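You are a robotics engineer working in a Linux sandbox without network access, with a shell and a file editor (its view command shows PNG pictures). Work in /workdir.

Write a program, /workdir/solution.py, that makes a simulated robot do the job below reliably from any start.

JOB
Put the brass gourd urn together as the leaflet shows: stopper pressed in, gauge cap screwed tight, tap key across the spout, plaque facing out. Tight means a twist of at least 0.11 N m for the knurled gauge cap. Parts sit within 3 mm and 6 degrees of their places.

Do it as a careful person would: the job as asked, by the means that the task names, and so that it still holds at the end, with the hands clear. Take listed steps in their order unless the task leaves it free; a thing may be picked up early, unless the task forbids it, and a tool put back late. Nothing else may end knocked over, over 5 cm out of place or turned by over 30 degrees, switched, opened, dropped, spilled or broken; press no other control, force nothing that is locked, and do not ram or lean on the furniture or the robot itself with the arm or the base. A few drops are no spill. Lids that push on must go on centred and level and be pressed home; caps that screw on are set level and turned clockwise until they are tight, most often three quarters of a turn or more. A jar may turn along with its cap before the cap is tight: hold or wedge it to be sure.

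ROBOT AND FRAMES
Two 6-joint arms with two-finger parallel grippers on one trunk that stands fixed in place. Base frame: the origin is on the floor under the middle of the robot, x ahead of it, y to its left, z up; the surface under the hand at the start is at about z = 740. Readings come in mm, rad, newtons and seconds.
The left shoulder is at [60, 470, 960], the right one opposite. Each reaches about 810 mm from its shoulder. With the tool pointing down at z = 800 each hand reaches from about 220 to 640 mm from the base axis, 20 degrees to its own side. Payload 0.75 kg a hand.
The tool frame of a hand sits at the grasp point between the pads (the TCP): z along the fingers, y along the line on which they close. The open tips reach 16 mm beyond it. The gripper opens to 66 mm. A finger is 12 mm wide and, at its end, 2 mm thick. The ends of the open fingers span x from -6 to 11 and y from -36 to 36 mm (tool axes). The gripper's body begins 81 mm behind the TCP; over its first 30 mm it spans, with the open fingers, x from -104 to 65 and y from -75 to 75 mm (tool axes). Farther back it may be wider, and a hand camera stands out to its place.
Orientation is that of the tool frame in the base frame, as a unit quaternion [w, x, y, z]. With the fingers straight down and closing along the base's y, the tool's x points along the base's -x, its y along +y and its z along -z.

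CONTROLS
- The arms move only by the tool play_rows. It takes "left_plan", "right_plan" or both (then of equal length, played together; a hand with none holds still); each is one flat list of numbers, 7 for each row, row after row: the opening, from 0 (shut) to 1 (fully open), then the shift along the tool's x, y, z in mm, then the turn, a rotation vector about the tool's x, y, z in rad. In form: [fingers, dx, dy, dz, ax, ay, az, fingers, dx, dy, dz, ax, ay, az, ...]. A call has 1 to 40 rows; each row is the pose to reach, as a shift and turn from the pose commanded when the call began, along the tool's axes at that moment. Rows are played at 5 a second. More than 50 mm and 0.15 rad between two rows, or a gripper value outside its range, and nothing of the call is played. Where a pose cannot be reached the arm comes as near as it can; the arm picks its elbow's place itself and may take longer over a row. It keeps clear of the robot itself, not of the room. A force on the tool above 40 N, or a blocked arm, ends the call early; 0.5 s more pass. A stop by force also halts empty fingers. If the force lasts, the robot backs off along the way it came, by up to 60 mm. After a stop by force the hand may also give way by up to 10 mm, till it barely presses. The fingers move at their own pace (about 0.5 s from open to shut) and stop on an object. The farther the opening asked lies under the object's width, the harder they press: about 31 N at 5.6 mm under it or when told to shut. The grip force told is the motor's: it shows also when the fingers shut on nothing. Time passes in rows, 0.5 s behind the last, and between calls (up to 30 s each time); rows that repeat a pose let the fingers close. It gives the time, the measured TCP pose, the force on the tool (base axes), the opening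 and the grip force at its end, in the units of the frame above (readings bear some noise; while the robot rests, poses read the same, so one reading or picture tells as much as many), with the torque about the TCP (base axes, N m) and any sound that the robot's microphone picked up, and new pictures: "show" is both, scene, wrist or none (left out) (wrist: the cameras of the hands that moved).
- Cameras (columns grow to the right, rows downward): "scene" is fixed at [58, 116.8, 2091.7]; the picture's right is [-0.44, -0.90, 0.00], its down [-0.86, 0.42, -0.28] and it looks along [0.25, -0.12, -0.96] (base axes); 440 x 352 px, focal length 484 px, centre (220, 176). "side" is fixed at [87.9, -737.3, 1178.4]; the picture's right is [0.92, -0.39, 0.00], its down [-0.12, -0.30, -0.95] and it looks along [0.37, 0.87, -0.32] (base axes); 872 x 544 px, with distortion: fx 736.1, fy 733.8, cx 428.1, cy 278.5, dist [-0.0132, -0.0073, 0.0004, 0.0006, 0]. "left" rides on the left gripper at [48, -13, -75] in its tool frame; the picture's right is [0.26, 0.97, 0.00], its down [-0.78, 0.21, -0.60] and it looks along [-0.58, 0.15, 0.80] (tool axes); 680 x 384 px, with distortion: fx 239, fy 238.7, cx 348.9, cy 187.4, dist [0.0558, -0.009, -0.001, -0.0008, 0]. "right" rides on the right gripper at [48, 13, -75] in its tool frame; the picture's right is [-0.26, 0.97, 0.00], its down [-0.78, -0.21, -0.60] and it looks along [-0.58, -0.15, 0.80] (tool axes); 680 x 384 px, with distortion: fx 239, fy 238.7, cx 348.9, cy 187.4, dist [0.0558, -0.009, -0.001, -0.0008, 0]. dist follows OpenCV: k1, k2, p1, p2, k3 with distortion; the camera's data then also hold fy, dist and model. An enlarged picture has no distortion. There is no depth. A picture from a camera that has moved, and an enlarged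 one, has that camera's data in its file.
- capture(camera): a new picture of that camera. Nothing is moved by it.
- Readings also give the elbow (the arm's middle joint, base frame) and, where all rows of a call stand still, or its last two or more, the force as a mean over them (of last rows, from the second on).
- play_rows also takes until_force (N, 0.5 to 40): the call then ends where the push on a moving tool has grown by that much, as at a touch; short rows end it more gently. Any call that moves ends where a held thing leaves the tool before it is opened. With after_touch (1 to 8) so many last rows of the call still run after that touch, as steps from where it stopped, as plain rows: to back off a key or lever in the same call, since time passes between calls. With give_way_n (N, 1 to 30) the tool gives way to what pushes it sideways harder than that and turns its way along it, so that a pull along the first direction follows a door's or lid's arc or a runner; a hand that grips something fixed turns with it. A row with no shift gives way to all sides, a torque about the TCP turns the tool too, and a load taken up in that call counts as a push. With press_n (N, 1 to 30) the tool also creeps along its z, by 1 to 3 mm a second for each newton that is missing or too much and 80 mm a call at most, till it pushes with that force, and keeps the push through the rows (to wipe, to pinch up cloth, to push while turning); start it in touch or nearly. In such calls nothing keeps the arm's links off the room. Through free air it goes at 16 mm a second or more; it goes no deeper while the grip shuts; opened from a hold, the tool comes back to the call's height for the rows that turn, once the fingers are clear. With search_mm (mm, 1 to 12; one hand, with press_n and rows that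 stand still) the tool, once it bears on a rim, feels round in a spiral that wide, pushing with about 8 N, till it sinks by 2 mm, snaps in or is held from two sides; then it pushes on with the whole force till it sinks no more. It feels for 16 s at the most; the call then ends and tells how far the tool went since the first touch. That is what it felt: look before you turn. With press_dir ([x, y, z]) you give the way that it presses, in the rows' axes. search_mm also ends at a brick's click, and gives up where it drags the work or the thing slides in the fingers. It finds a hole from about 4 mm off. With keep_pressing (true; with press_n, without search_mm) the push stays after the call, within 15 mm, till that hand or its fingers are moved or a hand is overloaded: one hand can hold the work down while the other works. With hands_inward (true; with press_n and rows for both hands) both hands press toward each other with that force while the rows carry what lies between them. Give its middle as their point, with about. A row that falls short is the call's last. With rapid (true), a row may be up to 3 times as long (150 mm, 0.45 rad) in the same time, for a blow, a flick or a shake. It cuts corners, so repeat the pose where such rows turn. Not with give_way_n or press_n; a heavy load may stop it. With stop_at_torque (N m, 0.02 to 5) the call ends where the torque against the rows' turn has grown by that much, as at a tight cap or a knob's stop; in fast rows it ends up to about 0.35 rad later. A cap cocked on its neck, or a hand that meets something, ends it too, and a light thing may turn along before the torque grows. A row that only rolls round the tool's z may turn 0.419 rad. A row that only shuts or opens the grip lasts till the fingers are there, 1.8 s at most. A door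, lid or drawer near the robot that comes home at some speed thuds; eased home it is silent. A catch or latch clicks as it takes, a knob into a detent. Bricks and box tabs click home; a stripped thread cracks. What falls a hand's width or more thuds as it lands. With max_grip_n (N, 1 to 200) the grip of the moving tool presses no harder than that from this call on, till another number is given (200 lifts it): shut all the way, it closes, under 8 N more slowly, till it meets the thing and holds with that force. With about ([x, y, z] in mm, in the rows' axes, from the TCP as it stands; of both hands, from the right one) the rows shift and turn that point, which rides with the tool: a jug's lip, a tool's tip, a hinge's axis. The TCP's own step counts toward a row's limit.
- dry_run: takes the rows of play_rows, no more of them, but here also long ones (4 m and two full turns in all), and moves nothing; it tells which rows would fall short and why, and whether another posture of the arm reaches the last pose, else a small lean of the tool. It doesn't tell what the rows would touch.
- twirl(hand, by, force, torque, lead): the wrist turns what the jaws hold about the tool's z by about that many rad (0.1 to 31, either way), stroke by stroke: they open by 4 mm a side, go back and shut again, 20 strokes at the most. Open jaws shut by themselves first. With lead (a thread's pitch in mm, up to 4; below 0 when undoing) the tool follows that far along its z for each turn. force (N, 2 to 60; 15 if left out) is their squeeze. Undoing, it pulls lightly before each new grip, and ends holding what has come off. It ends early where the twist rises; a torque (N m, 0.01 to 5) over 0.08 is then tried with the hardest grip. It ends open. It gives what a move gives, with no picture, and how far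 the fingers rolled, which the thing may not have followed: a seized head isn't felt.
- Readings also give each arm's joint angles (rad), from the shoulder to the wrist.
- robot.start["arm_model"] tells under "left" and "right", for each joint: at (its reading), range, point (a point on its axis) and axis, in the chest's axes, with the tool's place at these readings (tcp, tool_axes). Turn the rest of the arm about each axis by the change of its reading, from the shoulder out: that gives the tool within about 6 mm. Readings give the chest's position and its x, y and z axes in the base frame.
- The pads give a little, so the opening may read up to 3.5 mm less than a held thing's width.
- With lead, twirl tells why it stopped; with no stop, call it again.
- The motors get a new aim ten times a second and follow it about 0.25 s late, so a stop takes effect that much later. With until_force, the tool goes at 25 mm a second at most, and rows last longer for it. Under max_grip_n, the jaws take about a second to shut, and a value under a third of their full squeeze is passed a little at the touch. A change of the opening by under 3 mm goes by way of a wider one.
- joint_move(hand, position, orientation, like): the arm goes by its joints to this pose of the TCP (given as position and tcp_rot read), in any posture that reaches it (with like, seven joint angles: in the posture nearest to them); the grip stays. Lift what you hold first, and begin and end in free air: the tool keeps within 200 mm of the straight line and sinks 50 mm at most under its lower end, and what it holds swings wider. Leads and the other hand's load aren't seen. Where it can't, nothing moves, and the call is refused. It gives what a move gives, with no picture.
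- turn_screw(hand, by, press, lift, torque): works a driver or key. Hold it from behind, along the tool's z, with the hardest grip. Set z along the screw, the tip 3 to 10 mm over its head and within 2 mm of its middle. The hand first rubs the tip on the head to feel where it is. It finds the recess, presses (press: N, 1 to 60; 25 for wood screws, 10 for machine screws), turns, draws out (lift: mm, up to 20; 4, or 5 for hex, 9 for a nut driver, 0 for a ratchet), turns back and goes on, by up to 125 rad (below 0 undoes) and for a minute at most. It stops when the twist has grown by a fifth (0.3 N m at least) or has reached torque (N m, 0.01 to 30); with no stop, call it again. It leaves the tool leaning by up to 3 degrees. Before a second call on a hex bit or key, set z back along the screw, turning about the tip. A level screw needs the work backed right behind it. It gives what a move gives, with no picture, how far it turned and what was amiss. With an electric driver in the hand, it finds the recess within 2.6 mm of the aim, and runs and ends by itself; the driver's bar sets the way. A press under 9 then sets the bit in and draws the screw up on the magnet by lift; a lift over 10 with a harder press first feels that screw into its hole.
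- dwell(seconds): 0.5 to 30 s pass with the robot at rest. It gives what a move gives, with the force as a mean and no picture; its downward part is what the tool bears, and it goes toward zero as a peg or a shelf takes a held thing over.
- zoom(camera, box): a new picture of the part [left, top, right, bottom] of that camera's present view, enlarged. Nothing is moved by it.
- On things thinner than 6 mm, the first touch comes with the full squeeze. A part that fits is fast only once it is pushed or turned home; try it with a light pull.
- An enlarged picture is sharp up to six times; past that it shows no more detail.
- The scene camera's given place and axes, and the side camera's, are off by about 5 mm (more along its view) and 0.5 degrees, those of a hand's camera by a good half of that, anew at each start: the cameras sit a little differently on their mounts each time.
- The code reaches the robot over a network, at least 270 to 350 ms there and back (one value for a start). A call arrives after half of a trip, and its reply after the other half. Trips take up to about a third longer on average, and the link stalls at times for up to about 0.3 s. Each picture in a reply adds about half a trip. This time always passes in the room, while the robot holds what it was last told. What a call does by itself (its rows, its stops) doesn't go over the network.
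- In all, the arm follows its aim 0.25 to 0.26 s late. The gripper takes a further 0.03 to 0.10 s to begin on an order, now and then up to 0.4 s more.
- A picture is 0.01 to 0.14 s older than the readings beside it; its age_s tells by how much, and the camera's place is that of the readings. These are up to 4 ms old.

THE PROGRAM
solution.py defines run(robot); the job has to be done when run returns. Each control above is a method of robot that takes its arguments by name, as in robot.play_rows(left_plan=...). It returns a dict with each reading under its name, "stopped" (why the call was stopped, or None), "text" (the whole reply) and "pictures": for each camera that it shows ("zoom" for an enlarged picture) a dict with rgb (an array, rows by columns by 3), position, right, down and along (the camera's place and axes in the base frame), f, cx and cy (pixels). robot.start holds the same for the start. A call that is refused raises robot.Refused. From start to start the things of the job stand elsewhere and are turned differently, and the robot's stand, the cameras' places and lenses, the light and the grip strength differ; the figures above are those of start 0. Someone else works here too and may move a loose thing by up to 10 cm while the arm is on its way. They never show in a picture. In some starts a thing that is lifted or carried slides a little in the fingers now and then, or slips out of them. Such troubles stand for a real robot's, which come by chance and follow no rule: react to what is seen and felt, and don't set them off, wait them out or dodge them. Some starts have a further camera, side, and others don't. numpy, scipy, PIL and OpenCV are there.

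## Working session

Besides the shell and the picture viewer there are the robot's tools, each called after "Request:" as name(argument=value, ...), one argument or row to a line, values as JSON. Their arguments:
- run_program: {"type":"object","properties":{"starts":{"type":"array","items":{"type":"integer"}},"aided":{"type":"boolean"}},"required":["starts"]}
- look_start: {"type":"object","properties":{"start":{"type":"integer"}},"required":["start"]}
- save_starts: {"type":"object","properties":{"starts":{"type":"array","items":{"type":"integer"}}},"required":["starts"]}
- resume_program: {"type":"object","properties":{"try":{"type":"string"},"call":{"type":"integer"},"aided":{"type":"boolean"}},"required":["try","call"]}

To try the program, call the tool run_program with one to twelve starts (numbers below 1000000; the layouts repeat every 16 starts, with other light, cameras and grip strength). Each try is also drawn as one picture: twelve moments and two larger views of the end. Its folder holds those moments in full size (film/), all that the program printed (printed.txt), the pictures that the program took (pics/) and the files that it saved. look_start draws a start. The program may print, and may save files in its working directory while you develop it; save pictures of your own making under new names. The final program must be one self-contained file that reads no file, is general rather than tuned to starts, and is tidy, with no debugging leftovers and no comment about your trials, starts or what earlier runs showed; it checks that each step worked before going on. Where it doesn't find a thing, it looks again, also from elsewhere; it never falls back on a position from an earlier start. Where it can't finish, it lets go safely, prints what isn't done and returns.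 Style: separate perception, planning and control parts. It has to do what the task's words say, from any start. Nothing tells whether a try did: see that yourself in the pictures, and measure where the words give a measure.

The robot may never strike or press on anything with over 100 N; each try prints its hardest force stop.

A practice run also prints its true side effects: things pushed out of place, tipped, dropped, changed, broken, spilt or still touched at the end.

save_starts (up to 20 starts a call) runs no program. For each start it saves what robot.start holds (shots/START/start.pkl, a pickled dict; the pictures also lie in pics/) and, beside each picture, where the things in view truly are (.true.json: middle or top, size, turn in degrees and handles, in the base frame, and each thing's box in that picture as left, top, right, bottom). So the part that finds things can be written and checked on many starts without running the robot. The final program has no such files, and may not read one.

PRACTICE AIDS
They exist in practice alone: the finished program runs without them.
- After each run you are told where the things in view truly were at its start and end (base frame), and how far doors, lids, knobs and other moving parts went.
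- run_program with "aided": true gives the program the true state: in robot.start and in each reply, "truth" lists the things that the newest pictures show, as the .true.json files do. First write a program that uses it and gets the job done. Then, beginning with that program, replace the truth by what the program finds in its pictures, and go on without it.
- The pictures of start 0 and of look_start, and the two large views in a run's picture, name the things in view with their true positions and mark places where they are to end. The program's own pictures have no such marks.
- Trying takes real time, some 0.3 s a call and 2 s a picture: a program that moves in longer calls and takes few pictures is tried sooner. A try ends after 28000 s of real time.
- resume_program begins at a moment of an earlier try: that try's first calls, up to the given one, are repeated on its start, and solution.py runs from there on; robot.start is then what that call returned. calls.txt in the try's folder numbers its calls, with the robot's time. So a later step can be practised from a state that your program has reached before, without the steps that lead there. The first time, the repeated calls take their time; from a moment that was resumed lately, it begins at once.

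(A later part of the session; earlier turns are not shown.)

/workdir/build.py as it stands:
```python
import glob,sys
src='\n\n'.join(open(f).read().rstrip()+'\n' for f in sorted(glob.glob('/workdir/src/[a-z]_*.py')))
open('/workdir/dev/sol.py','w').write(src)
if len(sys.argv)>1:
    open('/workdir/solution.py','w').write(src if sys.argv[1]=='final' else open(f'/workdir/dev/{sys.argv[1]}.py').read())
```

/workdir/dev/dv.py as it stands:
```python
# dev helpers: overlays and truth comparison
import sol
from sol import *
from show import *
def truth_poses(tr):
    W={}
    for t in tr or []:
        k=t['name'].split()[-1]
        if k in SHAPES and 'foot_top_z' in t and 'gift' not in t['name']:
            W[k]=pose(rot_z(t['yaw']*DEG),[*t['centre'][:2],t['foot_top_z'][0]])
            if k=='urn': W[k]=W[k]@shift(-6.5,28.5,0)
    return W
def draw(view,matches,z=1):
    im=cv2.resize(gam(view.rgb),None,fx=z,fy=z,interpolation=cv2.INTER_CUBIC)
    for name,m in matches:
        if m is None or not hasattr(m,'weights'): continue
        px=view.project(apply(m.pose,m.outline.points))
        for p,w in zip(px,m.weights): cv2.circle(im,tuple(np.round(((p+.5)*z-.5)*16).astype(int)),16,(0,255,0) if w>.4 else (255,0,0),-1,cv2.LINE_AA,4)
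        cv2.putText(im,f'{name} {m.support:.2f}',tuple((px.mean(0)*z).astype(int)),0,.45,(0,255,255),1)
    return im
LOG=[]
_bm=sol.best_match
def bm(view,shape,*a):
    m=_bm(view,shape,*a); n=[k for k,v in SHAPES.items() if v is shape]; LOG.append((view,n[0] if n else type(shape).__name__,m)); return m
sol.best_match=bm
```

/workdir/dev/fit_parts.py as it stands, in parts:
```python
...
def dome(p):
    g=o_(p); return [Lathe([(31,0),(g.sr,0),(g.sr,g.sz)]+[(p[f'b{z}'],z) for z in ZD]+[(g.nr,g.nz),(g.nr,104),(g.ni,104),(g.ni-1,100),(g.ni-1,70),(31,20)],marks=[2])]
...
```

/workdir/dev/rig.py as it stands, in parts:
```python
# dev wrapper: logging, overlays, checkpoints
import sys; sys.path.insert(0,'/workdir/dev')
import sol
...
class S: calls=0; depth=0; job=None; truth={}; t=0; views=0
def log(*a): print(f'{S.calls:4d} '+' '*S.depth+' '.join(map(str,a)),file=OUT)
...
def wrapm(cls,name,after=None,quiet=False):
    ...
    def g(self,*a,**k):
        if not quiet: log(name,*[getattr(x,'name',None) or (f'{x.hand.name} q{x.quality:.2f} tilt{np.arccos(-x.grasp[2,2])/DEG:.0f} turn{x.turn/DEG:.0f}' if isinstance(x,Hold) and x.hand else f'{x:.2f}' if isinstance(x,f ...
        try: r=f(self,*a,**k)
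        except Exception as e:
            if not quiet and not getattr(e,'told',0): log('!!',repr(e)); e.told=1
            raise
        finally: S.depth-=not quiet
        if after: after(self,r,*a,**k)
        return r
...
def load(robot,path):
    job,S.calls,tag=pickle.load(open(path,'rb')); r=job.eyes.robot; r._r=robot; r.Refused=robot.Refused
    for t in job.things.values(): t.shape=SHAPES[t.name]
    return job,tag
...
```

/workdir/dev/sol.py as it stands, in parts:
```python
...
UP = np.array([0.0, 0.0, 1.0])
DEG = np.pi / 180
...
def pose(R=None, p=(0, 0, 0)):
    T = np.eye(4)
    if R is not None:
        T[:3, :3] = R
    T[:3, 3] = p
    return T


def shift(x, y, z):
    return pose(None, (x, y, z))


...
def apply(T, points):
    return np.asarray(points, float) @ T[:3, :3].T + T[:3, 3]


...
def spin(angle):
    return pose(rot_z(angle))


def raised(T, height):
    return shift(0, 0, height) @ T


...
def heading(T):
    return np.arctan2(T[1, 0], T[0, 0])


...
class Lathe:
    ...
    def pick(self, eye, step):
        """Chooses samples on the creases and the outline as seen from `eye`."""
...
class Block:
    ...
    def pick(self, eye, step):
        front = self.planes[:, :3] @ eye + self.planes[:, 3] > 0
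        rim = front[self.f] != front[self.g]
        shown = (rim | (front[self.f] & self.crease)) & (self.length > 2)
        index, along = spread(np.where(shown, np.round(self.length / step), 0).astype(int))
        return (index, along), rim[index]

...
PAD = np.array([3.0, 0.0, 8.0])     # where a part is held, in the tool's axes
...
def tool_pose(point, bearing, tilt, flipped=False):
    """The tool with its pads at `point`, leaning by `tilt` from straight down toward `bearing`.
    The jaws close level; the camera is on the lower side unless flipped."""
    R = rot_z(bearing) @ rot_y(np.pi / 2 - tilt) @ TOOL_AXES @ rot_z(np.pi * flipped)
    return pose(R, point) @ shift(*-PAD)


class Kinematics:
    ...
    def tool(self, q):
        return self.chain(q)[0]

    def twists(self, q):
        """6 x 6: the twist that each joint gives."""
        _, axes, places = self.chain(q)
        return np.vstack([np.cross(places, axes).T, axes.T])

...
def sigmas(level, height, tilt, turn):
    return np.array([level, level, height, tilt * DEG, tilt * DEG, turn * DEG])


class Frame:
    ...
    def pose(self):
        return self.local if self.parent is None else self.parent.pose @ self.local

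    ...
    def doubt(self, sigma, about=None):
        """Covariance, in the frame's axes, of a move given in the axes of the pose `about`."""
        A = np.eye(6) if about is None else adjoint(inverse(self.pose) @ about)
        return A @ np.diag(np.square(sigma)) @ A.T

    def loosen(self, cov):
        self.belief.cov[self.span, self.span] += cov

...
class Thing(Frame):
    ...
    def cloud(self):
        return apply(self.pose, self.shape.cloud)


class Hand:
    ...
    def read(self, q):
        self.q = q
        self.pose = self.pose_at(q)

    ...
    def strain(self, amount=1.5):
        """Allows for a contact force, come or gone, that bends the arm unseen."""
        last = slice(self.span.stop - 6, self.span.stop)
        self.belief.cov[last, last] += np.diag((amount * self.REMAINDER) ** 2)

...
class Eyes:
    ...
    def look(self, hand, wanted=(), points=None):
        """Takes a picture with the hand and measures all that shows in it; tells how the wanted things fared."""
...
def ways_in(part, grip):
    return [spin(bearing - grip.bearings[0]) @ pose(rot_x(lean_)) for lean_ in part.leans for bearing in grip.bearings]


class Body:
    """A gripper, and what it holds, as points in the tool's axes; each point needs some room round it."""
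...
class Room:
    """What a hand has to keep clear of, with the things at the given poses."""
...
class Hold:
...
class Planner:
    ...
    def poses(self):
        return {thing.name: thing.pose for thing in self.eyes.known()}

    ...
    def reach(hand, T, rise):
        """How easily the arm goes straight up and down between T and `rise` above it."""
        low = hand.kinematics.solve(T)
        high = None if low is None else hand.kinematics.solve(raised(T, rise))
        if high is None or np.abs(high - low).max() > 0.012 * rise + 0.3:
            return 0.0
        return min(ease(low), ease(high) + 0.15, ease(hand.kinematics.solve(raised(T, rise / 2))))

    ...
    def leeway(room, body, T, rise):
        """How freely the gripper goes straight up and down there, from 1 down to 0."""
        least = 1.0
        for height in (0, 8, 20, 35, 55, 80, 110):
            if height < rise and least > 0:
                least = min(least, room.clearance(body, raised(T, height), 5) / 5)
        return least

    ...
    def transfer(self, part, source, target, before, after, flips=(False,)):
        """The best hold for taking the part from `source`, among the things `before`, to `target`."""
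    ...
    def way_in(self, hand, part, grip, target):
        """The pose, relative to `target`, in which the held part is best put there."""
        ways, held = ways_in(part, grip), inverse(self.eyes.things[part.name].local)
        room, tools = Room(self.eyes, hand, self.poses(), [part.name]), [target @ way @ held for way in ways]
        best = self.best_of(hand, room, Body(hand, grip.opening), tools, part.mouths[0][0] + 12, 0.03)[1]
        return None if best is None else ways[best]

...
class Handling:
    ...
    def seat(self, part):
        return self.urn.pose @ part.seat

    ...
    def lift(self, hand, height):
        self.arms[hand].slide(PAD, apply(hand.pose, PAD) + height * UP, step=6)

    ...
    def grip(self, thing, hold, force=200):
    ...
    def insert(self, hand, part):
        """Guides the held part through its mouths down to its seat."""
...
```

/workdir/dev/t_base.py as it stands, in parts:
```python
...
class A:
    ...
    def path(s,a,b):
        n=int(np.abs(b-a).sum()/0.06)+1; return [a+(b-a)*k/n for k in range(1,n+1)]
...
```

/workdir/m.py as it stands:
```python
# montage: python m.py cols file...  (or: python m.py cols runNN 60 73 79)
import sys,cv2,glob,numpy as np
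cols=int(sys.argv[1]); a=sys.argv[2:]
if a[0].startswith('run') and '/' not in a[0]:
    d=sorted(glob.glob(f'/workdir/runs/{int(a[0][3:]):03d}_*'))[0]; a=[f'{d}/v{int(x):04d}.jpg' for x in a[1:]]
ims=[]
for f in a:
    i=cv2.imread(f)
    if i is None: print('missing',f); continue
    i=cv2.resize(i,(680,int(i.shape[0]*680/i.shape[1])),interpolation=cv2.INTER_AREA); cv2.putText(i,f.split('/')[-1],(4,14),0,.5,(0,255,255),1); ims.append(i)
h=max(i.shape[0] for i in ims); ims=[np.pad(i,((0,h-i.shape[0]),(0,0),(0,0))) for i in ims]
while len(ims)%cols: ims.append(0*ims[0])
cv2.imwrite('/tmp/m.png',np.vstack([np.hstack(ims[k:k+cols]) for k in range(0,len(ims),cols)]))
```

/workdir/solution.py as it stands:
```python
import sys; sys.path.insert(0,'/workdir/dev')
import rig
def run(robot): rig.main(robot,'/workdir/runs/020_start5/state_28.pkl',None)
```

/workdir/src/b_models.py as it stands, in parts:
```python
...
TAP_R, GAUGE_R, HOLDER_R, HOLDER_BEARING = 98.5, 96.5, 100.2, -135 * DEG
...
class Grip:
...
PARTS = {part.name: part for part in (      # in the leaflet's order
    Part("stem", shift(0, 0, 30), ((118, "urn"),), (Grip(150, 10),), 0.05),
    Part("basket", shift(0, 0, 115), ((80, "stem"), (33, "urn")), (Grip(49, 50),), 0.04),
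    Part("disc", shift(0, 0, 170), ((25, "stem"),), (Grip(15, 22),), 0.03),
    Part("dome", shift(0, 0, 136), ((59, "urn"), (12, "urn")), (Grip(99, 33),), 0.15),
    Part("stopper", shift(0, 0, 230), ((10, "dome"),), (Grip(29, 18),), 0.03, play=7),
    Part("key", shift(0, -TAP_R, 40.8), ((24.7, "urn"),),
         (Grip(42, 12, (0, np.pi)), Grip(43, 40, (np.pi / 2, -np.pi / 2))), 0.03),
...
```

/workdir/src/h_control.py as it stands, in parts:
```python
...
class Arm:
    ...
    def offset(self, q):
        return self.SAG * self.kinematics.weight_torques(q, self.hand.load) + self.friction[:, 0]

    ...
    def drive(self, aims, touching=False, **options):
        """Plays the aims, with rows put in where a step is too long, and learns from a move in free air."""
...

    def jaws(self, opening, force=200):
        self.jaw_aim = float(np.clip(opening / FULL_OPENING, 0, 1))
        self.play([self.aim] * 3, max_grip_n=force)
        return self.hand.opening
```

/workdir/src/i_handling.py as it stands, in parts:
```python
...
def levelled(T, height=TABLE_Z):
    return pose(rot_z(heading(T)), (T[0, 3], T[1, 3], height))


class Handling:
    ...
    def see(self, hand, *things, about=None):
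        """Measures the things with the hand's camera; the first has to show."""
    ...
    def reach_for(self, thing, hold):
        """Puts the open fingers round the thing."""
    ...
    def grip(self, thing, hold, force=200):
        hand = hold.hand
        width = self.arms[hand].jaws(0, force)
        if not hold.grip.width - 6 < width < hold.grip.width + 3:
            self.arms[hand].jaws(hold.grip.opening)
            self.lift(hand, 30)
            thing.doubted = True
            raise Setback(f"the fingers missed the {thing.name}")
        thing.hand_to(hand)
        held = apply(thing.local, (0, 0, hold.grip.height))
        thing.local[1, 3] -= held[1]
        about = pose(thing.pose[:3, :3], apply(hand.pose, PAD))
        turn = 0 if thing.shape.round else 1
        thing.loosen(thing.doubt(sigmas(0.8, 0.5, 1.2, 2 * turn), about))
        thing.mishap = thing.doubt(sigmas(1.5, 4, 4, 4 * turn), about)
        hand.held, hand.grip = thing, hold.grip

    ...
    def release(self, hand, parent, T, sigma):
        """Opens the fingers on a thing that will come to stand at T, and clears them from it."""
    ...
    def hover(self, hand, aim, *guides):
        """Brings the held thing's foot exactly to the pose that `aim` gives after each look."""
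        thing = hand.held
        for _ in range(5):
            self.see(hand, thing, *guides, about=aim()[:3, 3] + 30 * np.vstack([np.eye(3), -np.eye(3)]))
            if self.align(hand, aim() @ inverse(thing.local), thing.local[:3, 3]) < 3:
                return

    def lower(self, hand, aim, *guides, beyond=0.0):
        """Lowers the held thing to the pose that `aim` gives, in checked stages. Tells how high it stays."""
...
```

View /tmp/m.png

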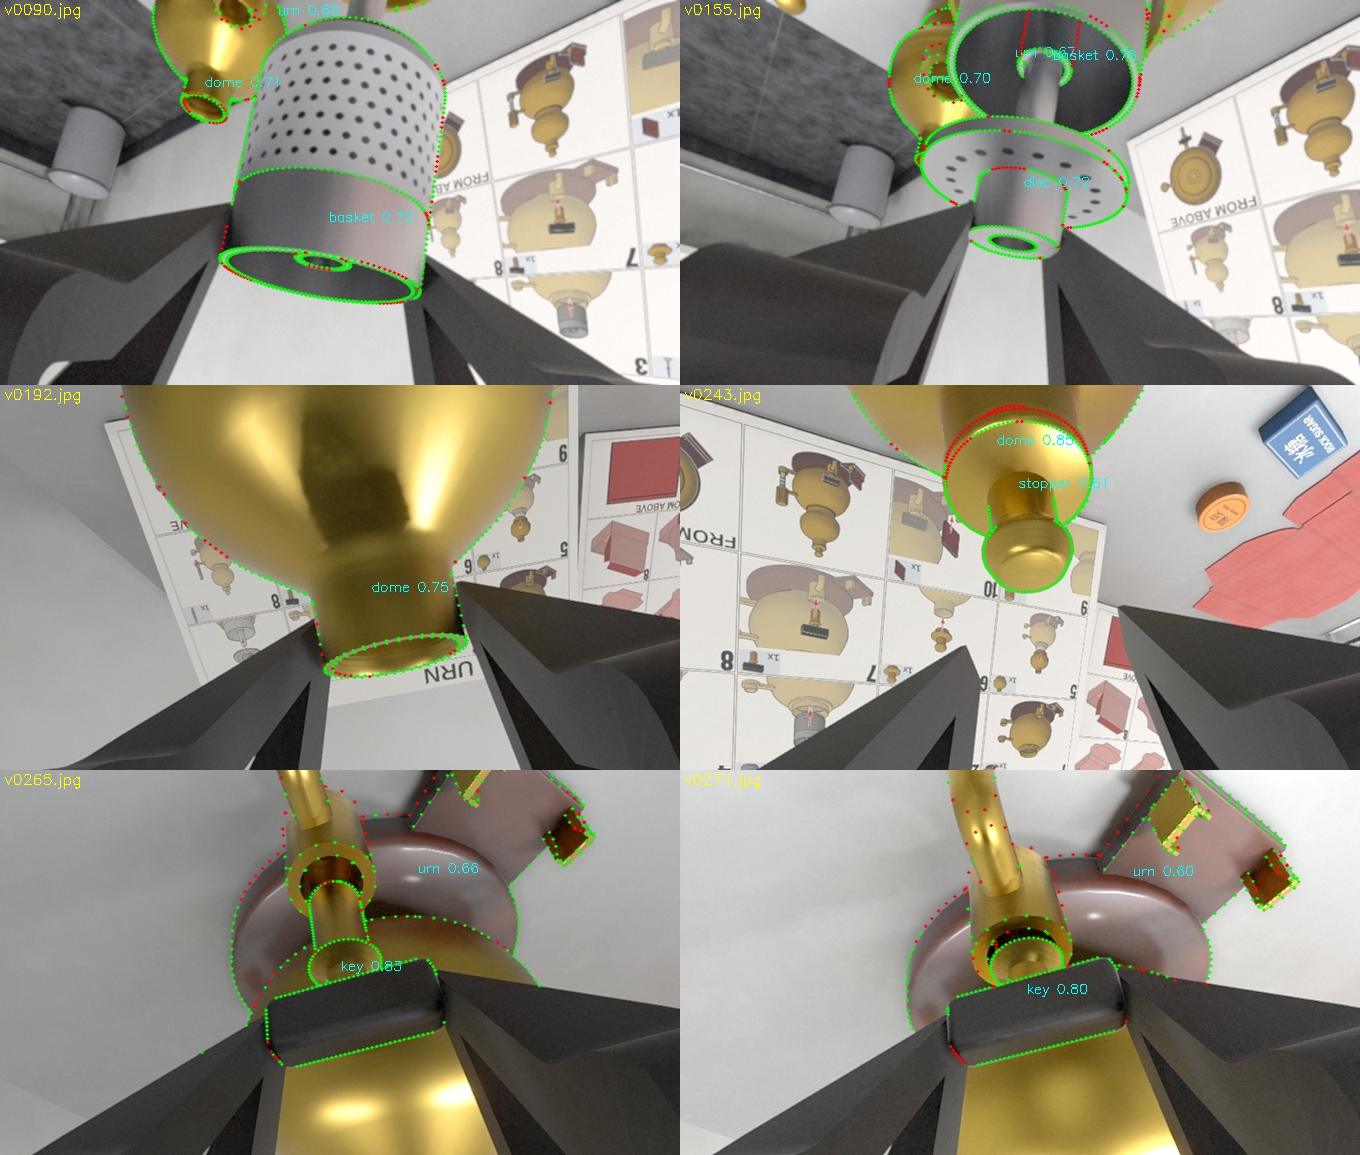

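```bash
cd /workdir && head -3 runs/023_start5/calls.txt | cut -c1-200; sed -n '207,210p' runs/023_start5/calls.txt | cut -c1-200; python - <<'E'
p='src/h_control.py'; s=open(p).read()
s=s.replace('''    def jaws(self''','''    def push(self, point, force, rows=8):
        """Bears on what the tool touches with the force (N) at `point`, and eases off again."""
        q, relaxed = self.hand.q, self.aim
        torques = self.kinematics.twists(q).T @ np.append(force, np.cross(apply(self.hand.pose, point), force)) / 1000
        ahead = torques / self.STIFFNESS + np.clip(torques / self.STIFFNESS, -self.friction[:, 1], self.friction[:, 1])
        aims = [self.kinematics.tool(q - self.offset(q) + ahead * k / rows) for k in range(rows + 1)]
        self.drive(aims[1:] + aims[-1:] * 3, touching=True)
        pressed = self.reply
        self.drive(aims[::-2], touching=True)
        return pressed

    def jaws(self''')
open(p,'w').write(s)
p='src/b_models.py'; s=open(p).read()
s=s.replace('shift(0, -TAP_R, 40.8), ((24.7, "urn"),)','shift(0, -TAP_R, 43.8), ((21.7, "urn"),)')
open(p,'w').write(s)
E
cat > dev/t_press.py <<'E'
import sys; sys.path.insert(0,'/workdir/dev')
import rig
from rig import *
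def tr(*n): return ' '.join(f"{k} {S.truth[k]['centre']} {S.truth[k].get('foot_top_z')}" for k in n if k in S.truth)
def run(robot):
    job,_=load(robot,'/workdir/runs/023_start5/state_208.pkl')
    part=PARTS['stopper']; poses=job.planner.poses(); st=job.things['stopper']; dome=job.things['dome']
    hold=job.planner.transfer(part,poses[part.name],job.seat(part),poses,poses)
    job.pick(part,hold); hand=hold.hand; job.insert(hand,part); arm=job.arms[hand]
    log(S.truth.get('stopper')); log(tr('stopper','dome','urn'))
    for F in (4,8,12,16,22,28):
        r=arm.push(st.local[:3,3],-F*UP)
        log('F',F,r['text'].replace('\n',' | ')[:520]); log(arm.reply['text'][:100].replace('\n',' | '),[k for k in arm.reply if 'left' not in k and 'right' not in k])
        hand.strain(); job.eyes.look(hand,[st,dome],st.cloud()); log(tr('stopper','dome','urn'))
    job.lift(hand,6);  hand.strain(); dome.loosen(dome.doubt(sigmas(1,5,1,0))); job.eyes.look(hand,[st,dome],st.cloud()); log(tr('stopper','dome','urn'))
E
python build.py t_press
```

```text
1 4.9 s play_rows
2 6.0 s joint_move
3 10.2 s play_rows
207 322.4 s play_rows
208 322.7 s zoom
209 324.8 s play_rows
210 330.4 s play_rows
```

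Request:
resume_program(
  try="023_start5",
  call=208,
  aided=true,
)

```text
start 5: the program crashed; ended at 348 s after 16 calls; force stops 0; side effects: ur stopper is still touched; picture: runs/024_start5/film.png
truly, at the start (base frame, mm): brass gourd urn middle [500.0, -28.0, 814.0], turned -84.0 degrees; riser stem middle [624.0, 221.0, 822.0], turned 118.0 degrees; herb basket middle [462.0, 140.0, 767.0], turned 146.0 degrees; spreader disc middle [345.0, 182.0, 748.0], turned -67.0 degrees; brass dome middle [581.0, -217.0, 792.0], turned 178.0 degrees; tap key middle [334.0, -125.0, 767.0], turned -90.0 degrees; sight tube middle [334.0, -225.0, 789.0], turned 90.0 degrees; red tea plaque middle [334.0, 60.0, 766.0], turned -90.0 degrees; brass stopper middle [464.0, -235.0, 759.0], turned 148.0 degrees; knurled gauge cap middle [333.0, -15.0, 758.0], turned 30.0 degrees; yellow packet middle [374.0, 305.0, 749.0], turned -86.0 degrees; green packet middle [459.0, 305.0, 749.0], turned -90.0 degrees; blue packet middle [544.0, 305.0, 749.0], turned -94.0 degrees; red gift box right front ear middle [389.0, 404.0, 741.0], turned to -0.0 degrees (shut 90.0, open 0.0); red gift box right side middle [484.0, 404.0, 741.0], turned to 0.0 degrees (shut 90.0, open 0.0); orange tin middle [629.0, 310.0, 749.0], turned -90.0 degrees
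truly, at the end (base frame, mm): brass gourd urn middle [500.0, -28.0, 814.0], turned -84.0 degrees; riser stem middle [527.0, -20.0, 852.0], turned 84.0 degrees; herb basket middle [528.0, -20.0, 882.0], turned 92.0 degrees; spreader disc middle [527.0, -19.0, 918.0], turned -44.0 degrees; brass dome middle [528.0, -19.0, 928.0], turned 137.0 degrees; tap key middle [334.0, -125.0, 767.0], turned -90.0 degrees; sight tube middle [334.0, -225.0, 789.0], turned 90.0 degrees; red tea plaque middle [334.0, 60.0, 766.0], turned -90.0 degrees; brass stopper middle [464.0, -236.0, 779.0], turned 148.0 degrees; knurled gauge cap middle [333.0, -15.0, 758.0], turned 30.0 degrees; red gift box right front ear middle [389.0, 404.0, 741.0], turned to -0.0 degrees (shut 90.0, open 0.0); red gift box inner wall middle [335.0, 530.0, 741.0], turned to -0.0 degrees (shut 90.0, open 0.0); red gift box wall top middle [363.0, 530.0, 741.0], turned to -0.0 degrees (shut 90.0, open 0.0); yellow packet middle [374.0, 305.0, 749.0], turned -86.0 degrees; red gift box front wall middle [391.0, 530.0, 741.0], turned to -0.0 degrees (shut 90.0, open 0.0); red gift box right side middle [484.0, 404.0, 741.0], turned to 0.0 degrees (shut 90.0, open 0.0)
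truly, parts that move: red gift box right front ear turns from 90 (shut) to 0 (open) degrees: -0 at the start, -0 to -0 on the way, -0 at the end; red gift box right side turns from 90 (shut) to 0 (open) degrees: 0 at the start, 0 to 0 on the way, 0 at the end; red gift box inner wall turns from 90 (shut) to 0 (open) degrees: -0 at the start, -0 to -0 on the way, -0 at the end; red gift box wall top turns from 90 (shut) to 0 (open) degrees: -0 at the start, -0 to -0 on the way, -0 at the end; red gift box front wall turns from 90 (shut) to 0 (open) degrees: -0 at the start, -0 to -0 on the way, -0 at the end; red gift box right back ear turns from 90 (shut) to 0 (open) degrees: 0 at the start, 0 to 0 on the way, 0 at the end; red gift box right lid wing turns from 90 (shut) to 0 (open) degrees: 0 at the start, 0 to 0 on the way, 0 at the end
Traceback (most recent call last):
  File "solution.py", line 9, in run
    job.pick(part,hold); hand=hold.hand; job.insert(hand,part); arm=job.arms[hand]
                                         ~~~~~~~~~~^^^^^^^^^^^
  File "/workdir/dev/rig.py", line 36, in g
    try: r=f(self,*a,**k)
           ~^^^^^^^^^^^^^
  File "/workdir/dev/sol.py", line 1783, in insert
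    raise Setback(f"the {part.name} cannot be put in as it is held")
sol.Setback: the stopper cannot be put in as it is held
```

```bash
cd /workdir && cat runs/024_start5/log.txt | cut -c1-620
```

```text
 208 pick stopper right q0.91 tilt38 turn0
 211  look urn.66 stopper.91 dH0.6/0.1  w34.3
 216  look urn.69 stopper.85 dH0.2/0.0  w34.3
 218  look urn.76 stopper.83 dH0.2/0.0  w34.3
 221  grip stopper right q0.91 tilt38 turn0
 224  look urn.66 stopper.75 dH0.7/0.1  inhand[ 1.7 -0.1 -2.2] w17.5
 224 insert right stopper
 224  !! Setback('the stopper cannot be put in as it is held')
```

```bash
cd /workdir && python - <<'E'
p='dev/rig.py'; s=open(p).read()
s=s.replace("log('!!',repr(e)); e.told=1","log('!!',repr(e)); e.told=1; pickle.dump((self,S.calls,-1),open(f'fail_{S.calls}.pkl','wb'))")
open(p,'w').write(s)
E
cat > /tmp/a.py <<'E'
import sys; sys.path.insert(0,'/workdir/dev')
from rig import *
job,_,_=pickle.load(open('/workdir/runs/023_start5/state_208.pkl','rb'))
hand=job.eyes.hands['right']; part=PARTS['stopper']; P=job.planner; poses=P.poses()
hold=P.transfer(part,poses[part.name],job.seat(part),poses,poses)
room=Room(job.eyes,hand,poses,['stopper']); body=Body(hand,hold.grip.opening)
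for d in ((0,0,0),(1.7,0,-2.2)):
  print([ (round(P.reach(hand,T,22),2),round(P.leeway(room,body,T,22),2)) for T in [job.seat(part)@w@hold.grasp@shift(*-np.array(d)) for w in ways_in(part,hold.grip)] if P.reach(hand,T,22)>0])
print(job.things['stopper'].pose, job.things['dome'].pose)
E
python /tmp/a.py
```

```text
[(np.float64(0.9), 1.0), (np.float64(0.98), 1.0), (np.float64(0.99), 1.0), (np.float64(0.95), 1.0), (np.float64(0.85), 1.0)]
[(np.float64(0.87), 1.0), (np.float64(0.95), 1.0), (np.float64(0.97), 1.0), (np.float64(0.92), 1.0), (np.float64(0.82), 1.0)]
[[   1.     0.    -0.   468.8]
 [  -0.     1.     0.  -238.3]
 [   0.    -0.     1.   739.7]
 [   0.     0.     0.     1. ]] [[  0.7   0.7   0.  532.2]
 [ -0.7   0.7  -0.  -21.7]
 [ -0.    0.    1.  876.2]
 [  0.    0.    0.    1. ]]
```

```bash
cd /workdir && python m.py 2 run24 218 224; cp /tmp/m.png /tmp/m1.png;  python m.py 2 run23 222 227; python -c "
import cv2,numpy as np; cv2.imwrite('/tmp/m.png',np.vstack([cv2.imread('/tmp/m1.png'),cv2.imread('/tmp/m.png')]))"
```

```text
(no output)
```

View /tmp/m.png

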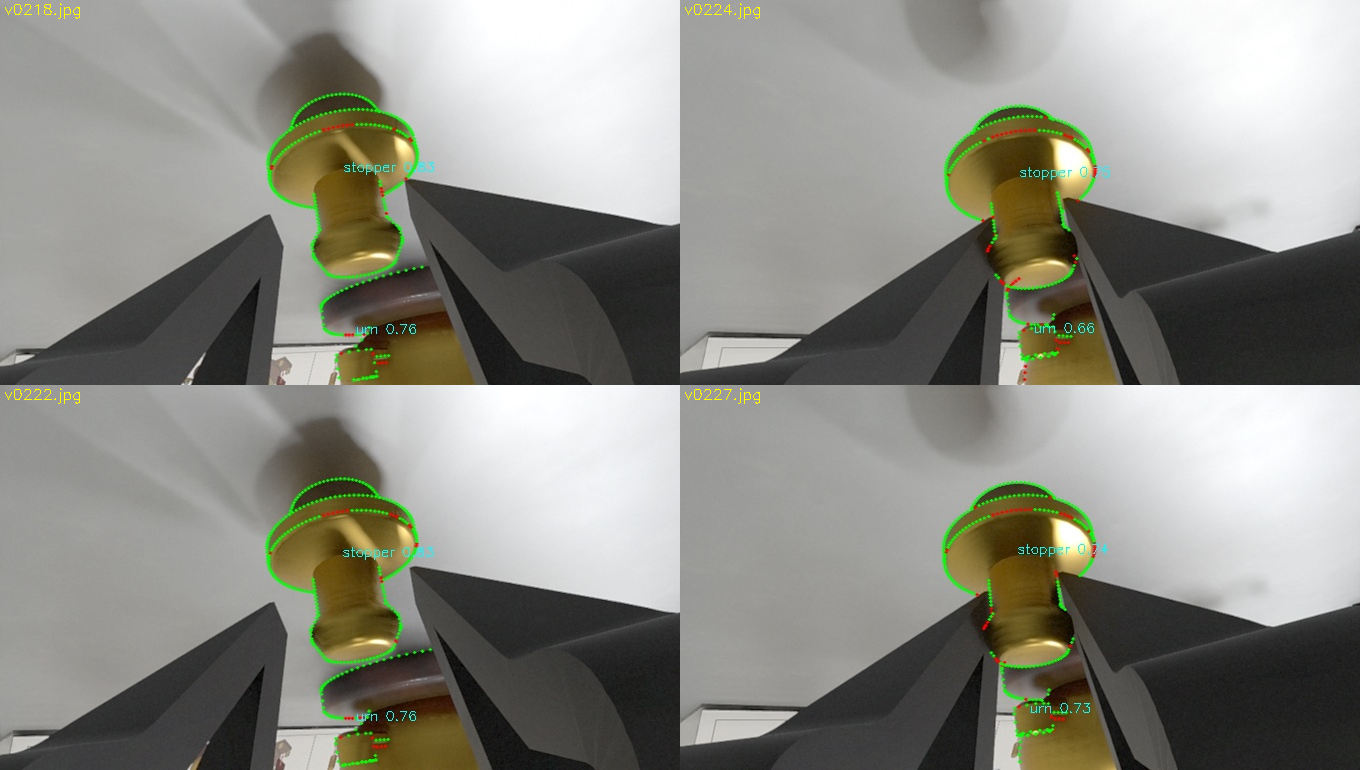

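```bash
cd /workdir && python - <<'E'
p='src/i_handling.py'; s=open(p).read()
old=s[s.index("        about = pose(thing.pose[:3, :3], apply(hand.pose, PAD))"):s.index("        hand.held, hand.grip = thing, hold.grip")]
s=s.replace(old,'''        pads = hand.pose @ shift(*PAD)
        thing.loosen(thing.doubt(np.array([0.8, 0.5, 0.8, 1.2 * DEG, 2 * DEG, 1.2 * DEG]), pads))
        thing.mishap = thing.doubt(np.array([3, 0.5, 3, 2.5 * DEG, 8 * DEG, 2.5 * DEG]), pads)
        thing.mishap += thing.doubt(sigmas(0, 3, 0, 0))
''')
open(p,'w').write(s)
p='dev/rig.py'; s=open(p).read()
s=s.replace("-PAD}'","-PAD} tilt{np.arctan2(-t.local[0,2],-t.local[2,2])/DEG:.0f}/{t.local[1,2]/DEG:.0f}'")
open(p,'w').write(s)
E
cat > dev/t_press.py <<'E'
import sys; sys.path.insert(0,'/workdir/dev')
import rig
from rig import *
def tr(*n): return ' '.join(f"{k} {S.truth[k]['centre']} {S.truth[k].get('foot_top_z')}" for k in n if k in S.truth)
def run(robot):
    job,_=load(robot,'/workdir/runs/023_start5/state_208.pkl')
    part=PARTS['stopper']; poses=job.planner.poses(); st=job.things['stopper']; dome=job.things['dome']
    hold=job.planner.transfer(part,poses[part.name],job.seat(part),poses,poses); hand=hold.hand
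    b=heading(pose(np.array([hold.grasp[:3,2],[0,0,0],[0,0,0]]).T))+heading(st.pose); spot=levelled(st.pose)
    for h,tilt,F in ((32.3,38,200),(35,38,200),(29,38,200),(32.3,38,12),(32.3,50,200),(27,50,200),(32.3,25,200)):
        g=Grip(h,20); H=Hold(1,hand,g,tool_pose((0,0,h),b-heading(st.pose),tilt*DEG)); log('====',h,tilt,F)
        job.reach_for(st,H); job.grip(st,H,F); job.see(hand,st); job.lift(hand,15); job.see(hand,st); log(S.truth['stopper'])
        way=job.planner.way_in(hand,replace(part,mouths=((25,None),)),g,spot)
        way=spin(heading(st.pose)-heading(spot))
        job.hover(hand,lambda: raised(spot@way,6)); job.lower(hand,lambda: spot@way,beyond=2)
        job.release(hand,job.eyes.table,levelled(st.pose),sigmas(1.5,.3,.1,0))
E
python build.py t_press
```

```text
(no output)
```

Request:
resume_program(
  try="023_start5",
  call=208,
  aided=true,
)

```text
start 5: the program ran to its end; ended at 602 s after 225 calls; force stops 0; side effects: none; picture: runs/025_start5/film.png
truly, at the start (base frame, mm): brass gourd urn middle [500.0, -28.0, 814.0], turned -84.0 degrees; riser stem middle [624.0, 221.0, 822.0], turned 118.0 degrees; herb basket middle [462.0, 140.0, 767.0], turned 146.0 degrees; spreader disc middle [345.0, 182.0, 748.0], turned -67.0 degrees; brass dome middle [581.0, -217.0, 792.0], turned 178.0 degrees; tap key middle [334.0, -125.0, 767.0], turned -90.0 degrees; sight tube middle [334.0, -225.0, 789.0], turned 90.0 degrees; red tea plaque middle [334.0, 60.0, 766.0], turned -90.0 degrees; brass stopper middle [464.0, -235.0, 759.0], turned 148.0 degrees; knurled gauge cap middle [333.0, -15.0, 758.0], turned 30.0 degrees; yellow packet middle [374.0, 305.0, 749.0], turned -86.0 degrees; green packet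 middle [459.0, 305.0, 749.0], turned -90.0 degrees; blue packet middle [544.0, 305.0, 749.0], turned -94.0 degrees; red gift box right front ear middle [389.0, 404.0, 741.0], turned to -0.0 degrees (shut 90.0, open 0.0); red gift box right side middle [484.0, 404.0, 741.0], turned to 0.0 degrees (shut 90.0, open 0.0); orange tin middle [629.0, 310.0, 749.0], turned -90.0 degrees
truly, at the end (base frame, mm): brass gourd urn middle [500.0, -28.0, 814.0], turned -84.0 degrees; spreader disc middle [527.0, -19.0, 918.0], turned -44.0 degrees; brass dome middle [528.0, -19.0, 928.0], turned 137.0 degrees; tap key middle [334.0, -125.0, 767.0], turned -90.0 degrees; sight tube middle [334.0, -225.0, 789.0], turned 90.0 degrees; red tea plaque middle [334.0, 60.0, 766.0], turned -90.0 degrees; brass stopper middle [465.0, -235.0, 759.0], turned 149.0 degrees; knurled gauge cap middle [333.0, -15.0, 758.0], turned 30.0 degrees; red gift box right front ear middle [389.0, 404.0, 741.0], turned to -0.0 degrees (shut 90.0, open 0.0); red gift box inner wall middle [335.0, 530.0, 741.0], turned to -0.0 degrees (shut 90.0, open 0.0); red gift box wall top middle [363.0, 530.0, 741.0], turned to -0.0 degrees (shut 90.0, open 0.0); yellow packet middle [374.0, 305.0, 749.0], turned -86.0 degrees; red gift box front wall middle [391.0, 530.0, 741.0], turned to -0.0 degrees (shut 90.0, open 0.0); red gift box right side middle [484.0, 404.0, 741.0], turned to 0.0 degrees (shut 90.0, open 0.0); green packet middle [459.0, 305.0, 749.0], turned -90.0 degrees; red gift box middle [484.0, 530.0, 741.0], turned -90.0 degrees
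truly, parts that move: red gift box right front ear turns from 90 (shut) to 0 (open) degrees: -0 at the start, -0 to -0 on the way, -0 at the end; red gift box right side turns from 90 (shut) to 0 (open) degrees: 0 at the start, 0 to 0 on the way, 0 at the end; red gift box inner wall turns from 90 (shut) to 0 (open) degrees: -0 at the start, -0 to -0 on the way, -0 at the end; red gift box wall top turns from 90 (shut) to 0 (open) degrees: -0 at the start, -0 to -0 on the way, -0 at the end; red gift box front wall turns from 90 (shut) to 0 (open) degrees: -0 at the start, -0 to -0 on the way, -0 at the end; red gift box left front ear turns from 90 (shut) to 0 (open) degrees: -0 at the start, -0 to -0 on the way, -0 at the end
```

```bash
cd /workdir && grep -E "====|inhand|name|!!" runs/025_start5/log.txt | cut -c1-330
```

```text
 208 ==== 32.3 38 200
 234 look urn.71 stopper.83 dH0.1/0.0  inhand[-2.2 -0.1 -0.9] tilt38/-1 w19.4
 236 look urn.72 stopper.79 dH0.2/0.1  inhand[-2.1 -0.1 -1.1] tilt38/-1 w19.4
 236 {'name': 'brass stopper', 'centre': [464.0, -236.0, 773.0], 'size': [36.0, 36.0, 39.0], 'yaw': 147.0, 'tilt': 0, 'foot_top_z': [753.0, 792.0]}
 237 look urn.71 stopper.79 dH0.0/0.0  inhand[-2.1 -0.1 -1.2] tilt38/-1 w19.4
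 243 look urn.70 stopper.80 dH0.1/0.0  inhand[-2.1 -0.1 -1.2] tilt38/-1 w19.4
 245 look urn.77 stopper.84 dH0.2/0.0  inhand[-2.1 -0.1 -1.1] tilt38/-1 w19.4
 248 ==== 35 38 200
 262 look urn.75 stopper.82 dH0.1/0.0  inhand[-0.5 -0.1 -0.2] tilt38/0 w19.0
 264 look urn.67 stopper.83 dH0.3/0.1  inhand[-0.5 -0.1 -0.3] tilt38/0 w19.0
 264 {'name': 'brass stopper', 'centre': [465.0, -234.0, 772.0], 'size': [36.0, 36.0, 39.0], 'yaw': 147.0, 'tilt': 1, 'foot_top_z': [752.0, 791.0]}
 265 look urn.70 stopper.84 dH0.1/0.0  inhand[-0.5 -0.1 -0.3] tilt38/0 w19.0
 269 look urn.71 stopper.82 dH0.2/0.0  inhand[-0.5 -0.1 -0.3] tilt38/0 w19.0
 274 look urn.69 stopper.83 dH0.6/0.1  inhand[-0.5 -0.1 -0.3] tilt38/0 w19.0
 277 ==== 29 38 200
 293 look urn.75 stopper.78 dH0.2/0.1  inhand[-1.1  0.2 -0.9] tilt39/-3 w18.3
 295 look urn.70 stopper.78 dH0.1/0.1  inhand[-1.   0.2 -1.2] tilt38/-2 w18.2
 295 {'name': 'brass stopper', 'centre': [467.0, -238.0, 775.0], 'size': [36.0, 36.0, 39.0], 'yaw': 148.0, 'tilt': 2, 'foot_top_z': [755.0, 795.0]}
 296 look urn.70 stopper.78 dH0.0/0.0  inhand[-1.   0.2 -1.3] tilt38/-2 w18.2
 299 look urn.67 stopper.79 dH0.2/0.1  inhand[-1.   0.2 -1.3] tilt38/-2 w18.1
 301 look urn.75 stopper.80 dH0.2/0.0  inhand[-1.1  0.2 -1.3] tilt38/-2 w18.1
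 304 ==== 32.3 38 12
 315 look urn.71 stopper.82 dH0.1/0.0  inhand[-1.2 -0.1 -0.4] tilt38/-0 w19.7
 317 look urn.73 stopper.80 dH0.1/0.0  inhand[-1.1 -0.1 -0.5] tilt38/-0 w19.7
 317 {'name': 'brass stopper', 'centre': [468.0, -233.0, 774.0], 'size': [36.0, 36.0, 39.0], 'yaw': 148.0, 'tilt': 0, 'foot_top_z': [755.0, 794.0]}
 318 look urn.75 stopper.80 dH0.1/0.0  inhand[-1.1 -0.1 -0.6] tilt38/-0 w19.7
 322 look urn.72 stopper.84 dH0.1/0.1  inhand[-1.1 -0.1 -0.5] tilt38/-0 w19.7
 326 look urn.73 stopper.83 dH0.3/0.0  inhand[-1.2 -0.1 -0.6] tilt40/-1 w19.7
 329 ==== 32.3 50 200
 339 look urn.68 stand.73 stopper.81 dH0.2/0.1  inhand[ 0.4 -0.  -0.1] tilt49/1 w19.3
 341 look urn.68 stand.68 stopper.77 dH0.1/0.0  inhand[ 0.4 -0.1 -0.1] tilt49/1 w19.3
 341 {'name': 'brass stopper', 'centre': [466.0, -236.0, 774.0], 'size': [36.0, 36.0, 39.0], 'yaw': 148.0, 'tilt': 0, 'foot_top_z': [754.0, 793.0]}
 342 look urn.68 stand.68 stopper.76 dH0.0/0.0  inhand[ 0.4 -0.1 -0.1] tilt49/1 w19.3
 344 look urn.68 stand.67 stopper.79 dH0.2/0.0  inhand[ 0.4 -0.1 -0.2] tilt49/1 w19.3
 352 look urn.69 stand.68 stopper.81 dH0.3/0.1  inhand[ 0.4 -0.  -0.2] tilt49/1 w19.3
 355 ==== 27 50 200
 367 look urn.72 stand.76 stopper.76 dH0.2/0.0  inhand[-0.4 -0.1 -0.2] tilt49/0 w18.2
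 369 look urn.69 stand.67 stopper.73 dH0.0/0.1  inhand[-0.3 -0.1 -0.3] tilt49/0 w18.2
 369 {'name': 'brass stopper', 'centre': [469.0, -235.0, 773.0], 'size': [36.0, 36.0, 39.0], 'yaw': 148.0, 'tilt': 1, 'foot_top_z': [754.0, 793.0]}
 370 look urn.68 stand.67 stopper.73 dH0.1/0.0  inhand[-0.4 -0.1 -0.3] tilt49/0 w18.2
 377 look urn.74 stand.72 stopper.76 dH0.1/0.0  inhand[-0.4 -0.1 -0.3] tilt49/0 w18.1
 384 look urn.75 stand.73 stopper.75 dH0.1/0.0  inhand[-0.4 -0.1 -0.4] tilt49/0 w18.0
 387 look urn.77 stand.75 stopper.76 dH0.1/0.0  inhand[-0.4 -0.1 -0.5] tilt49/0 w18.0
 395 look urn.74 stand.73 stopper.76 dH0.1/0.0  inhand[-0.4 -0.1 -0.5] tilt49/0 w18.0
 403 look urn.73 stand.73 stopper.75 dH0.3/0.1  inhand[-0.4 -0.1 -0.5] tilt49/0 w17.9
 406 ==== 32.3 25 200
 418 look stopper.80 dH0.0/0.0  inhand[ 0.  -0.3 -0.4] tilt25/1 w19.1
 420 look stopper.81 dH0.0/0.0  inhand[ 0.  -0.3 -0.4] tilt25/1 w19.1
 420 {'name': 'brass stopper', 'centre': [466.0, -233.0, 774.0], 'size': [36.0, 36.0, 39.0], 'yaw': 149.0, 'tilt': 1, 'foot_top_z': [755.0, 794.0]}
 421 look stopper.80 dH0.0/0.0  inhand[ 0.1 -0.3 -0.5] tilt25/1 w19.1
 425 look stopper.80 dH0.0/0.0  inhand[ 0.  -0.3 -0.5] tilt25/1 w19.1
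 428 look stopper.80 dH0.0/0.0  inhand[ 0.  -0.3 -0.4] tilt25/1 w19.1
 430 look stopper.78 dH0.0/0.0  inhand[ 0.  -0.3 -0.5] tilt25/1 w19.1
```

```bash
cd /workdir && sed -i 's/(Grip(29, 18),)/(Grip(33.5, 20),)/' src/b_models.py && cat > dev/t_press.py <<'E'
import sys; sys.path.insert(0,'/workdir/dev')
import rig
from rig import *
def tr(*n): return ' '.join(f"{k} {S.truth[k]['centre']} {S.truth[k].get('tilt')}" for k in n if k in S.truth)
def run(robot):
    job,_=load(robot,'/workdir/runs/023_start5/state_208.pkl')
    part=PARTS['stopper']; poses=job.planner.poses(); st=job.things['stopper']; dome=job.things['dome']
    hold=job.planner.transfer(part,poses[part.name],job.seat(part),poses,poses)
    job.pick(part,hold); hand=hold.hand; job.insert(hand,part); arm=job.arms[hand]
    log(tr('stopper','dome','urn'), arm.reply['right_ft_force'])
    for F in (4,8,12,16,22,28):
        r=arm.push(st.local[:3,3],-F*UP)
        log('F',F,r['right_ft_force'],r.get('right_mean force'),r['right_moment'],[l for l in r['text'].split('\n') if not l.startswith(('left','right','chest','t:'))])
        hand.strain(); job.eyes.look(hand,[st,dome],st.cloud()); log(tr('stopper','dome','urn'),arm.reply['right_ft_force'])
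    job.lift(hand,8);  hand.strain(); dome.loosen(dome.doubt(sigmas(1,5,1,0))); job.eyes.look(hand,[st,dome],st.cloud()); log(tr('stopper','dome','urn'))
E
python build.py t_press
```

```text
(no output)
```

Request:
resume_program(
  try="023_start5",
  call=208,
  aided=true,
)

```text
start 5: the program ran to its end; ended at 412 s after 55 calls; force stops 0; side effects: ur stopper is still touched; picture: runs/026_start5/film.png
truly, at the start (base frame, mm): brass gourd urn middle [500.0, -28.0, 814.0], turned -84.0 degrees; riser stem middle [624.0, 221.0, 822.0], turned 118.0 degrees; herb basket middle [462.0, 140.0, 767.0], turned 146.0 degrees; spreader disc middle [345.0, 182.0, 748.0], turned -67.0 degrees; brass dome middle [581.0, -217.0, 792.0], turned 178.0 degrees; tap key middle [334.0, -125.0, 767.0], turned -90.0 degrees; sight tube middle [334.0, -225.0, 789.0], turned 90.0 degrees; red tea plaque middle [334.0, 60.0, 766.0], turned -90.0 degrees; brass stopper middle [464.0, -235.0, 759.0], turned 148.0 degrees; knurled gauge cap middle [333.0, -15.0, 758.0], turned 30.0 degrees; yellow packet middle [374.0, 305.0, 749.0], turned -86.0 degrees; green packet middle [459.0, 305.0, 749.0], turned -90.0 degrees; blue packet middle [544.0, 305.0, 749.0], turned -94.0 degrees; red gift box right front ear middle [389.0, 404.0, 741.0], turned to -0.0 degrees (shut 90.0, open 0.0); red gift box right side middle [484.0, 404.0, 741.0], turned to 0.0 degrees (shut 90.0, open 0.0); orange tin middle [629.0, 310.0, 749.0], turned -90.0 degrees
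truly, at the end (base frame, mm): brass gourd urn middle [500.0, -28.0, 814.0], turned -84.0 degrees; brass dome middle [525.0, -22.0, 933.0], turned 135.0 degrees; tap key middle [334.0, -125.0, 767.0], turned -90.0 degrees; sight tube middle [334.0, -225.0, 789.0], turned 90.0 degrees; red tea plaque middle [334.0, 60.0, 766.0], turned -90.0 degrees; brass stopper middle [521.0, -25.0, 994.0], turned 122.0 degrees; knurled gauge cap middle [333.0, -15.0, 758.0], turned 30.0 degrees; red gift box right front ear middle [389.0, 404.0, 741.0], turned to -0.0 degrees (shut 90.0, open 0.0); red gift box inner wall middle [335.0, 530.0, 741.0], turned to -0.0 degrees (shut 90.0, open 0.0); red gift box wall top middle [363.0, 530.0, 741.0], turned to -0.0 degrees (shut 90.0, open 0.0); yellow packet middle [374.0, 305.0, 749.0], turned -86.0 degrees; red gift box front wall middle [391.0, 530.0, 741.0], turned to -0.0 degrees (shut 90.0, open 0.0); gourd urn leaflet middle [827.0, 26.0, 873.0], turned -83.0 degrees; red gift box right side middle [484.0, 404.0, 741.0], turned to 0.0 degrees (shut 90.0, open 0.0); green packet middle [459.0, 305.0, 749.0], turned -90.0 degrees; red gift box middle [484.0, 530.0, 741.0], turned -90.0 degrees
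truly, parts that move: red gift box right front ear turns from 90 (shut) to 0 (open) degrees: -0 at the start, -0 to -0 on the way, -0 at the end; red gift box right side turns from 90 (shut) to 0 (open) degrees: 0 at the start, 0 to 0 on the way, 0 at the end; red gift box inner wall turns from 90 (shut) to 0 (open) degrees: -0 at the start, -0 to -0 on the way, -0 at the end; red gift box wall top turns from 90 (shut) to 0 (open) degrees: -0 at the start, -0 to -0 on the way, -0 at the end; red gift box front wall turns from 90 (shut) to 0 (open) degrees: -0 at the start, -0 to -0 on the way, -0 at the end; red gift box left front ear turns from 90 (shut) to 0 (open) degrees: -0 at the start, -0 to -0 on the way, -0 at the end
```

```bash
cd /workdir && cat runs/026_start5/log.txt | cut -c1-330
```

```text
 208 pick stopper right q0.89 tilt38 turn0
 211  look urn.72 stopper.91 dH0.7/0.2  w36.3
 213  look urn.68 stopper.85 dH0.1/0.0  w36.3
 221  look urn.70 stopper.85 dH0.2/0.0  w36.3
 225  look urn.71 stopper.85 dH0.1/0.0  w36.3
 225  settle [-1.3 -0.5 -0.2]
 227  look urn.72 stopper.85 dH0.1/0.1  w36.3
 228  grip stopper right q0.89 tilt38 turn0
 231  look urn.68 stopper.81 dH0.4/0.1  inhand[-0.2 -0.1 -0.7] tilt38/-1 w19.0
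 231 insert right stopper
 233  look urn- dome.87 stopper.78 dH0.5/0.1  seat[-2.3 -0.9 30.4][0.3 0. ] inhand[-0.1 -0.1 -0.5] tilt38/-1 w19.0
 239  settle [0.2 0.2 1.7]
 240  look urn- dome.84 stopper.79 dH0.6/0.0  seat[ 1.7 -0.3 11.5][ 0.2 -0.1] inhand[-0.1 -0.1 -0.5] tilt38/-1 w19.0
 243  look urn- dome.85 stopper.72 dH0.2/0.1  seat[1.  0.5 1.4][ 0.6 -0.6] inhand[-0.2 -0.2 -0.4] tilt38/-1 w19.0
 243  lowered 1.4
 243 stopper [529.0, -19.0, 991.0] 0 dome [528.0, -19.0, 928.0] 0 urn [500.0, -28.0, 814.0] 0 [7.4, 6.1, 4.6]
 244 EXTRA {'heard': 'snap'}
 245 F 4 [-1.4, -2.1, 3.0] [-1.48, -1.34, 2.82] [0.13, 0.09, 0.05] ['heard: snap']
 246 look dome.75 stopper.70 dH1.6/0.6  seat[1.2 0.6 0.7][-0.2 -0.1] inhand[-0.2 -0.2 -0.4] tilt38/-1 w19.0
 246 stopper [528.0, -19.0, 991.0] 0 dome [528.0, -19.0, 930.0] 0 urn [500.0, -28.0, 814.0] 0 [-0.1, 0.9, -2.6]
 248 F 8 [2.2, 3.6, 9.0] [2.8, 3.22, 9.68] [0.11, 0.01, 0.01] []
 249 look dome.86 stopper.70 dH1.2/0.3  seat[ 2.2 -0.3  0.6][-0.9  0.2] inhand[-0.2 -0.2 -0.3] tilt38/-2 w19.0
 249 stopper [527.0, -20.0, 992.0] 1 dome [528.0, -19.0, 930.0] 1 urn [500.0, -28.0, 814.0] 0 [-7.1, -7.4, -5.2]
 251 F 12 [0.2, 1.8, 10.8] [0.54, 1.45, 11.75] [0.15, -0.19, 0.02] []
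 252 look dome.85 stopper.69 dH1.5/0.5  seat[ 1.6 -0.1  0.4][ 0.2 -0.3] inhand[-0.3 -0.2 -0.3] tilt36/-3 w19.0
 252 stopper [527.0, -21.0, 992.0] 1 dome [527.0, -20.0, 930.0] 1 urn [500.0, -28.0, 814.0] 0 [0.6, -0.6, -1.5]
 254 F 16 [-0.4, 1.6, 17.2] [-0.04, 1.15, 16.89] [0.23, -0.26, 0.02] []
 255 look dome.79 stopper.60 dH0.8/0.3  seat[ 2.7 -0.8  1.4][ 0.5 -0.7] inhand[-0.4 -0.2 -0.2] tilt35/-3 w19.0
 255 stopper [526.0, -23.0, 993.0] 2 dome [527.0, -21.0, 932.0] 2 urn [500.0, -28.0, 814.0] 0 [-7.7, -6.3, -4.9]
 257 F 22 [1.6, 2.2, 21.3] [1.32, 2.36, 21.11] [0.29, -0.18, 0.03] []
 258 look dome.57 stopper.49 dH0.9/0.1  seat[ 1.9 -1.8  1.8][-0.6  0.2] inhand[-4.7 -0.5 -3.5] tilt36/-3 w17.4
 258 stopper [524.0, -23.0, 995.0] 3 dome [526.0, -21.0, 933.0] 3 urn [500.0, -28.0, 814.0] 0 [-0.2, 0.1, -2.9]
 260 F 28 [1.1, 3.8, 29.1] [2.17, 3.62, 28.73] [0.54, -0.25, 0.03] []
 261 look dome.79 stopper.52 dH0.5/0.1  seat[ 4.  -4.1  0.6][-1.  0.] inhand[-4.8 -0.5 -3.4] tilt35/-2 w17.4
 261 stopper [521.0, -25.0, 994.0] 5 dome [525.0, -22.0, 932.0] 5 urn [500.0, -28.0, 814.0] 0 [-8.3, -7.3, -4.6]
 263 look dome.82 stopper.52 dH0.1/0.1  seat[ 3.9 -4.1  0.9][-0.9 -0.1] inhand[-4.9 -0.5 -3.4] tilt35/-2 w17.4
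 263 stopper [521.0, -25.0, 994.0] 4 dome [525.0, -22.0, 933.0] 4 urn [500.0, -28.0, 814.0] 0
```

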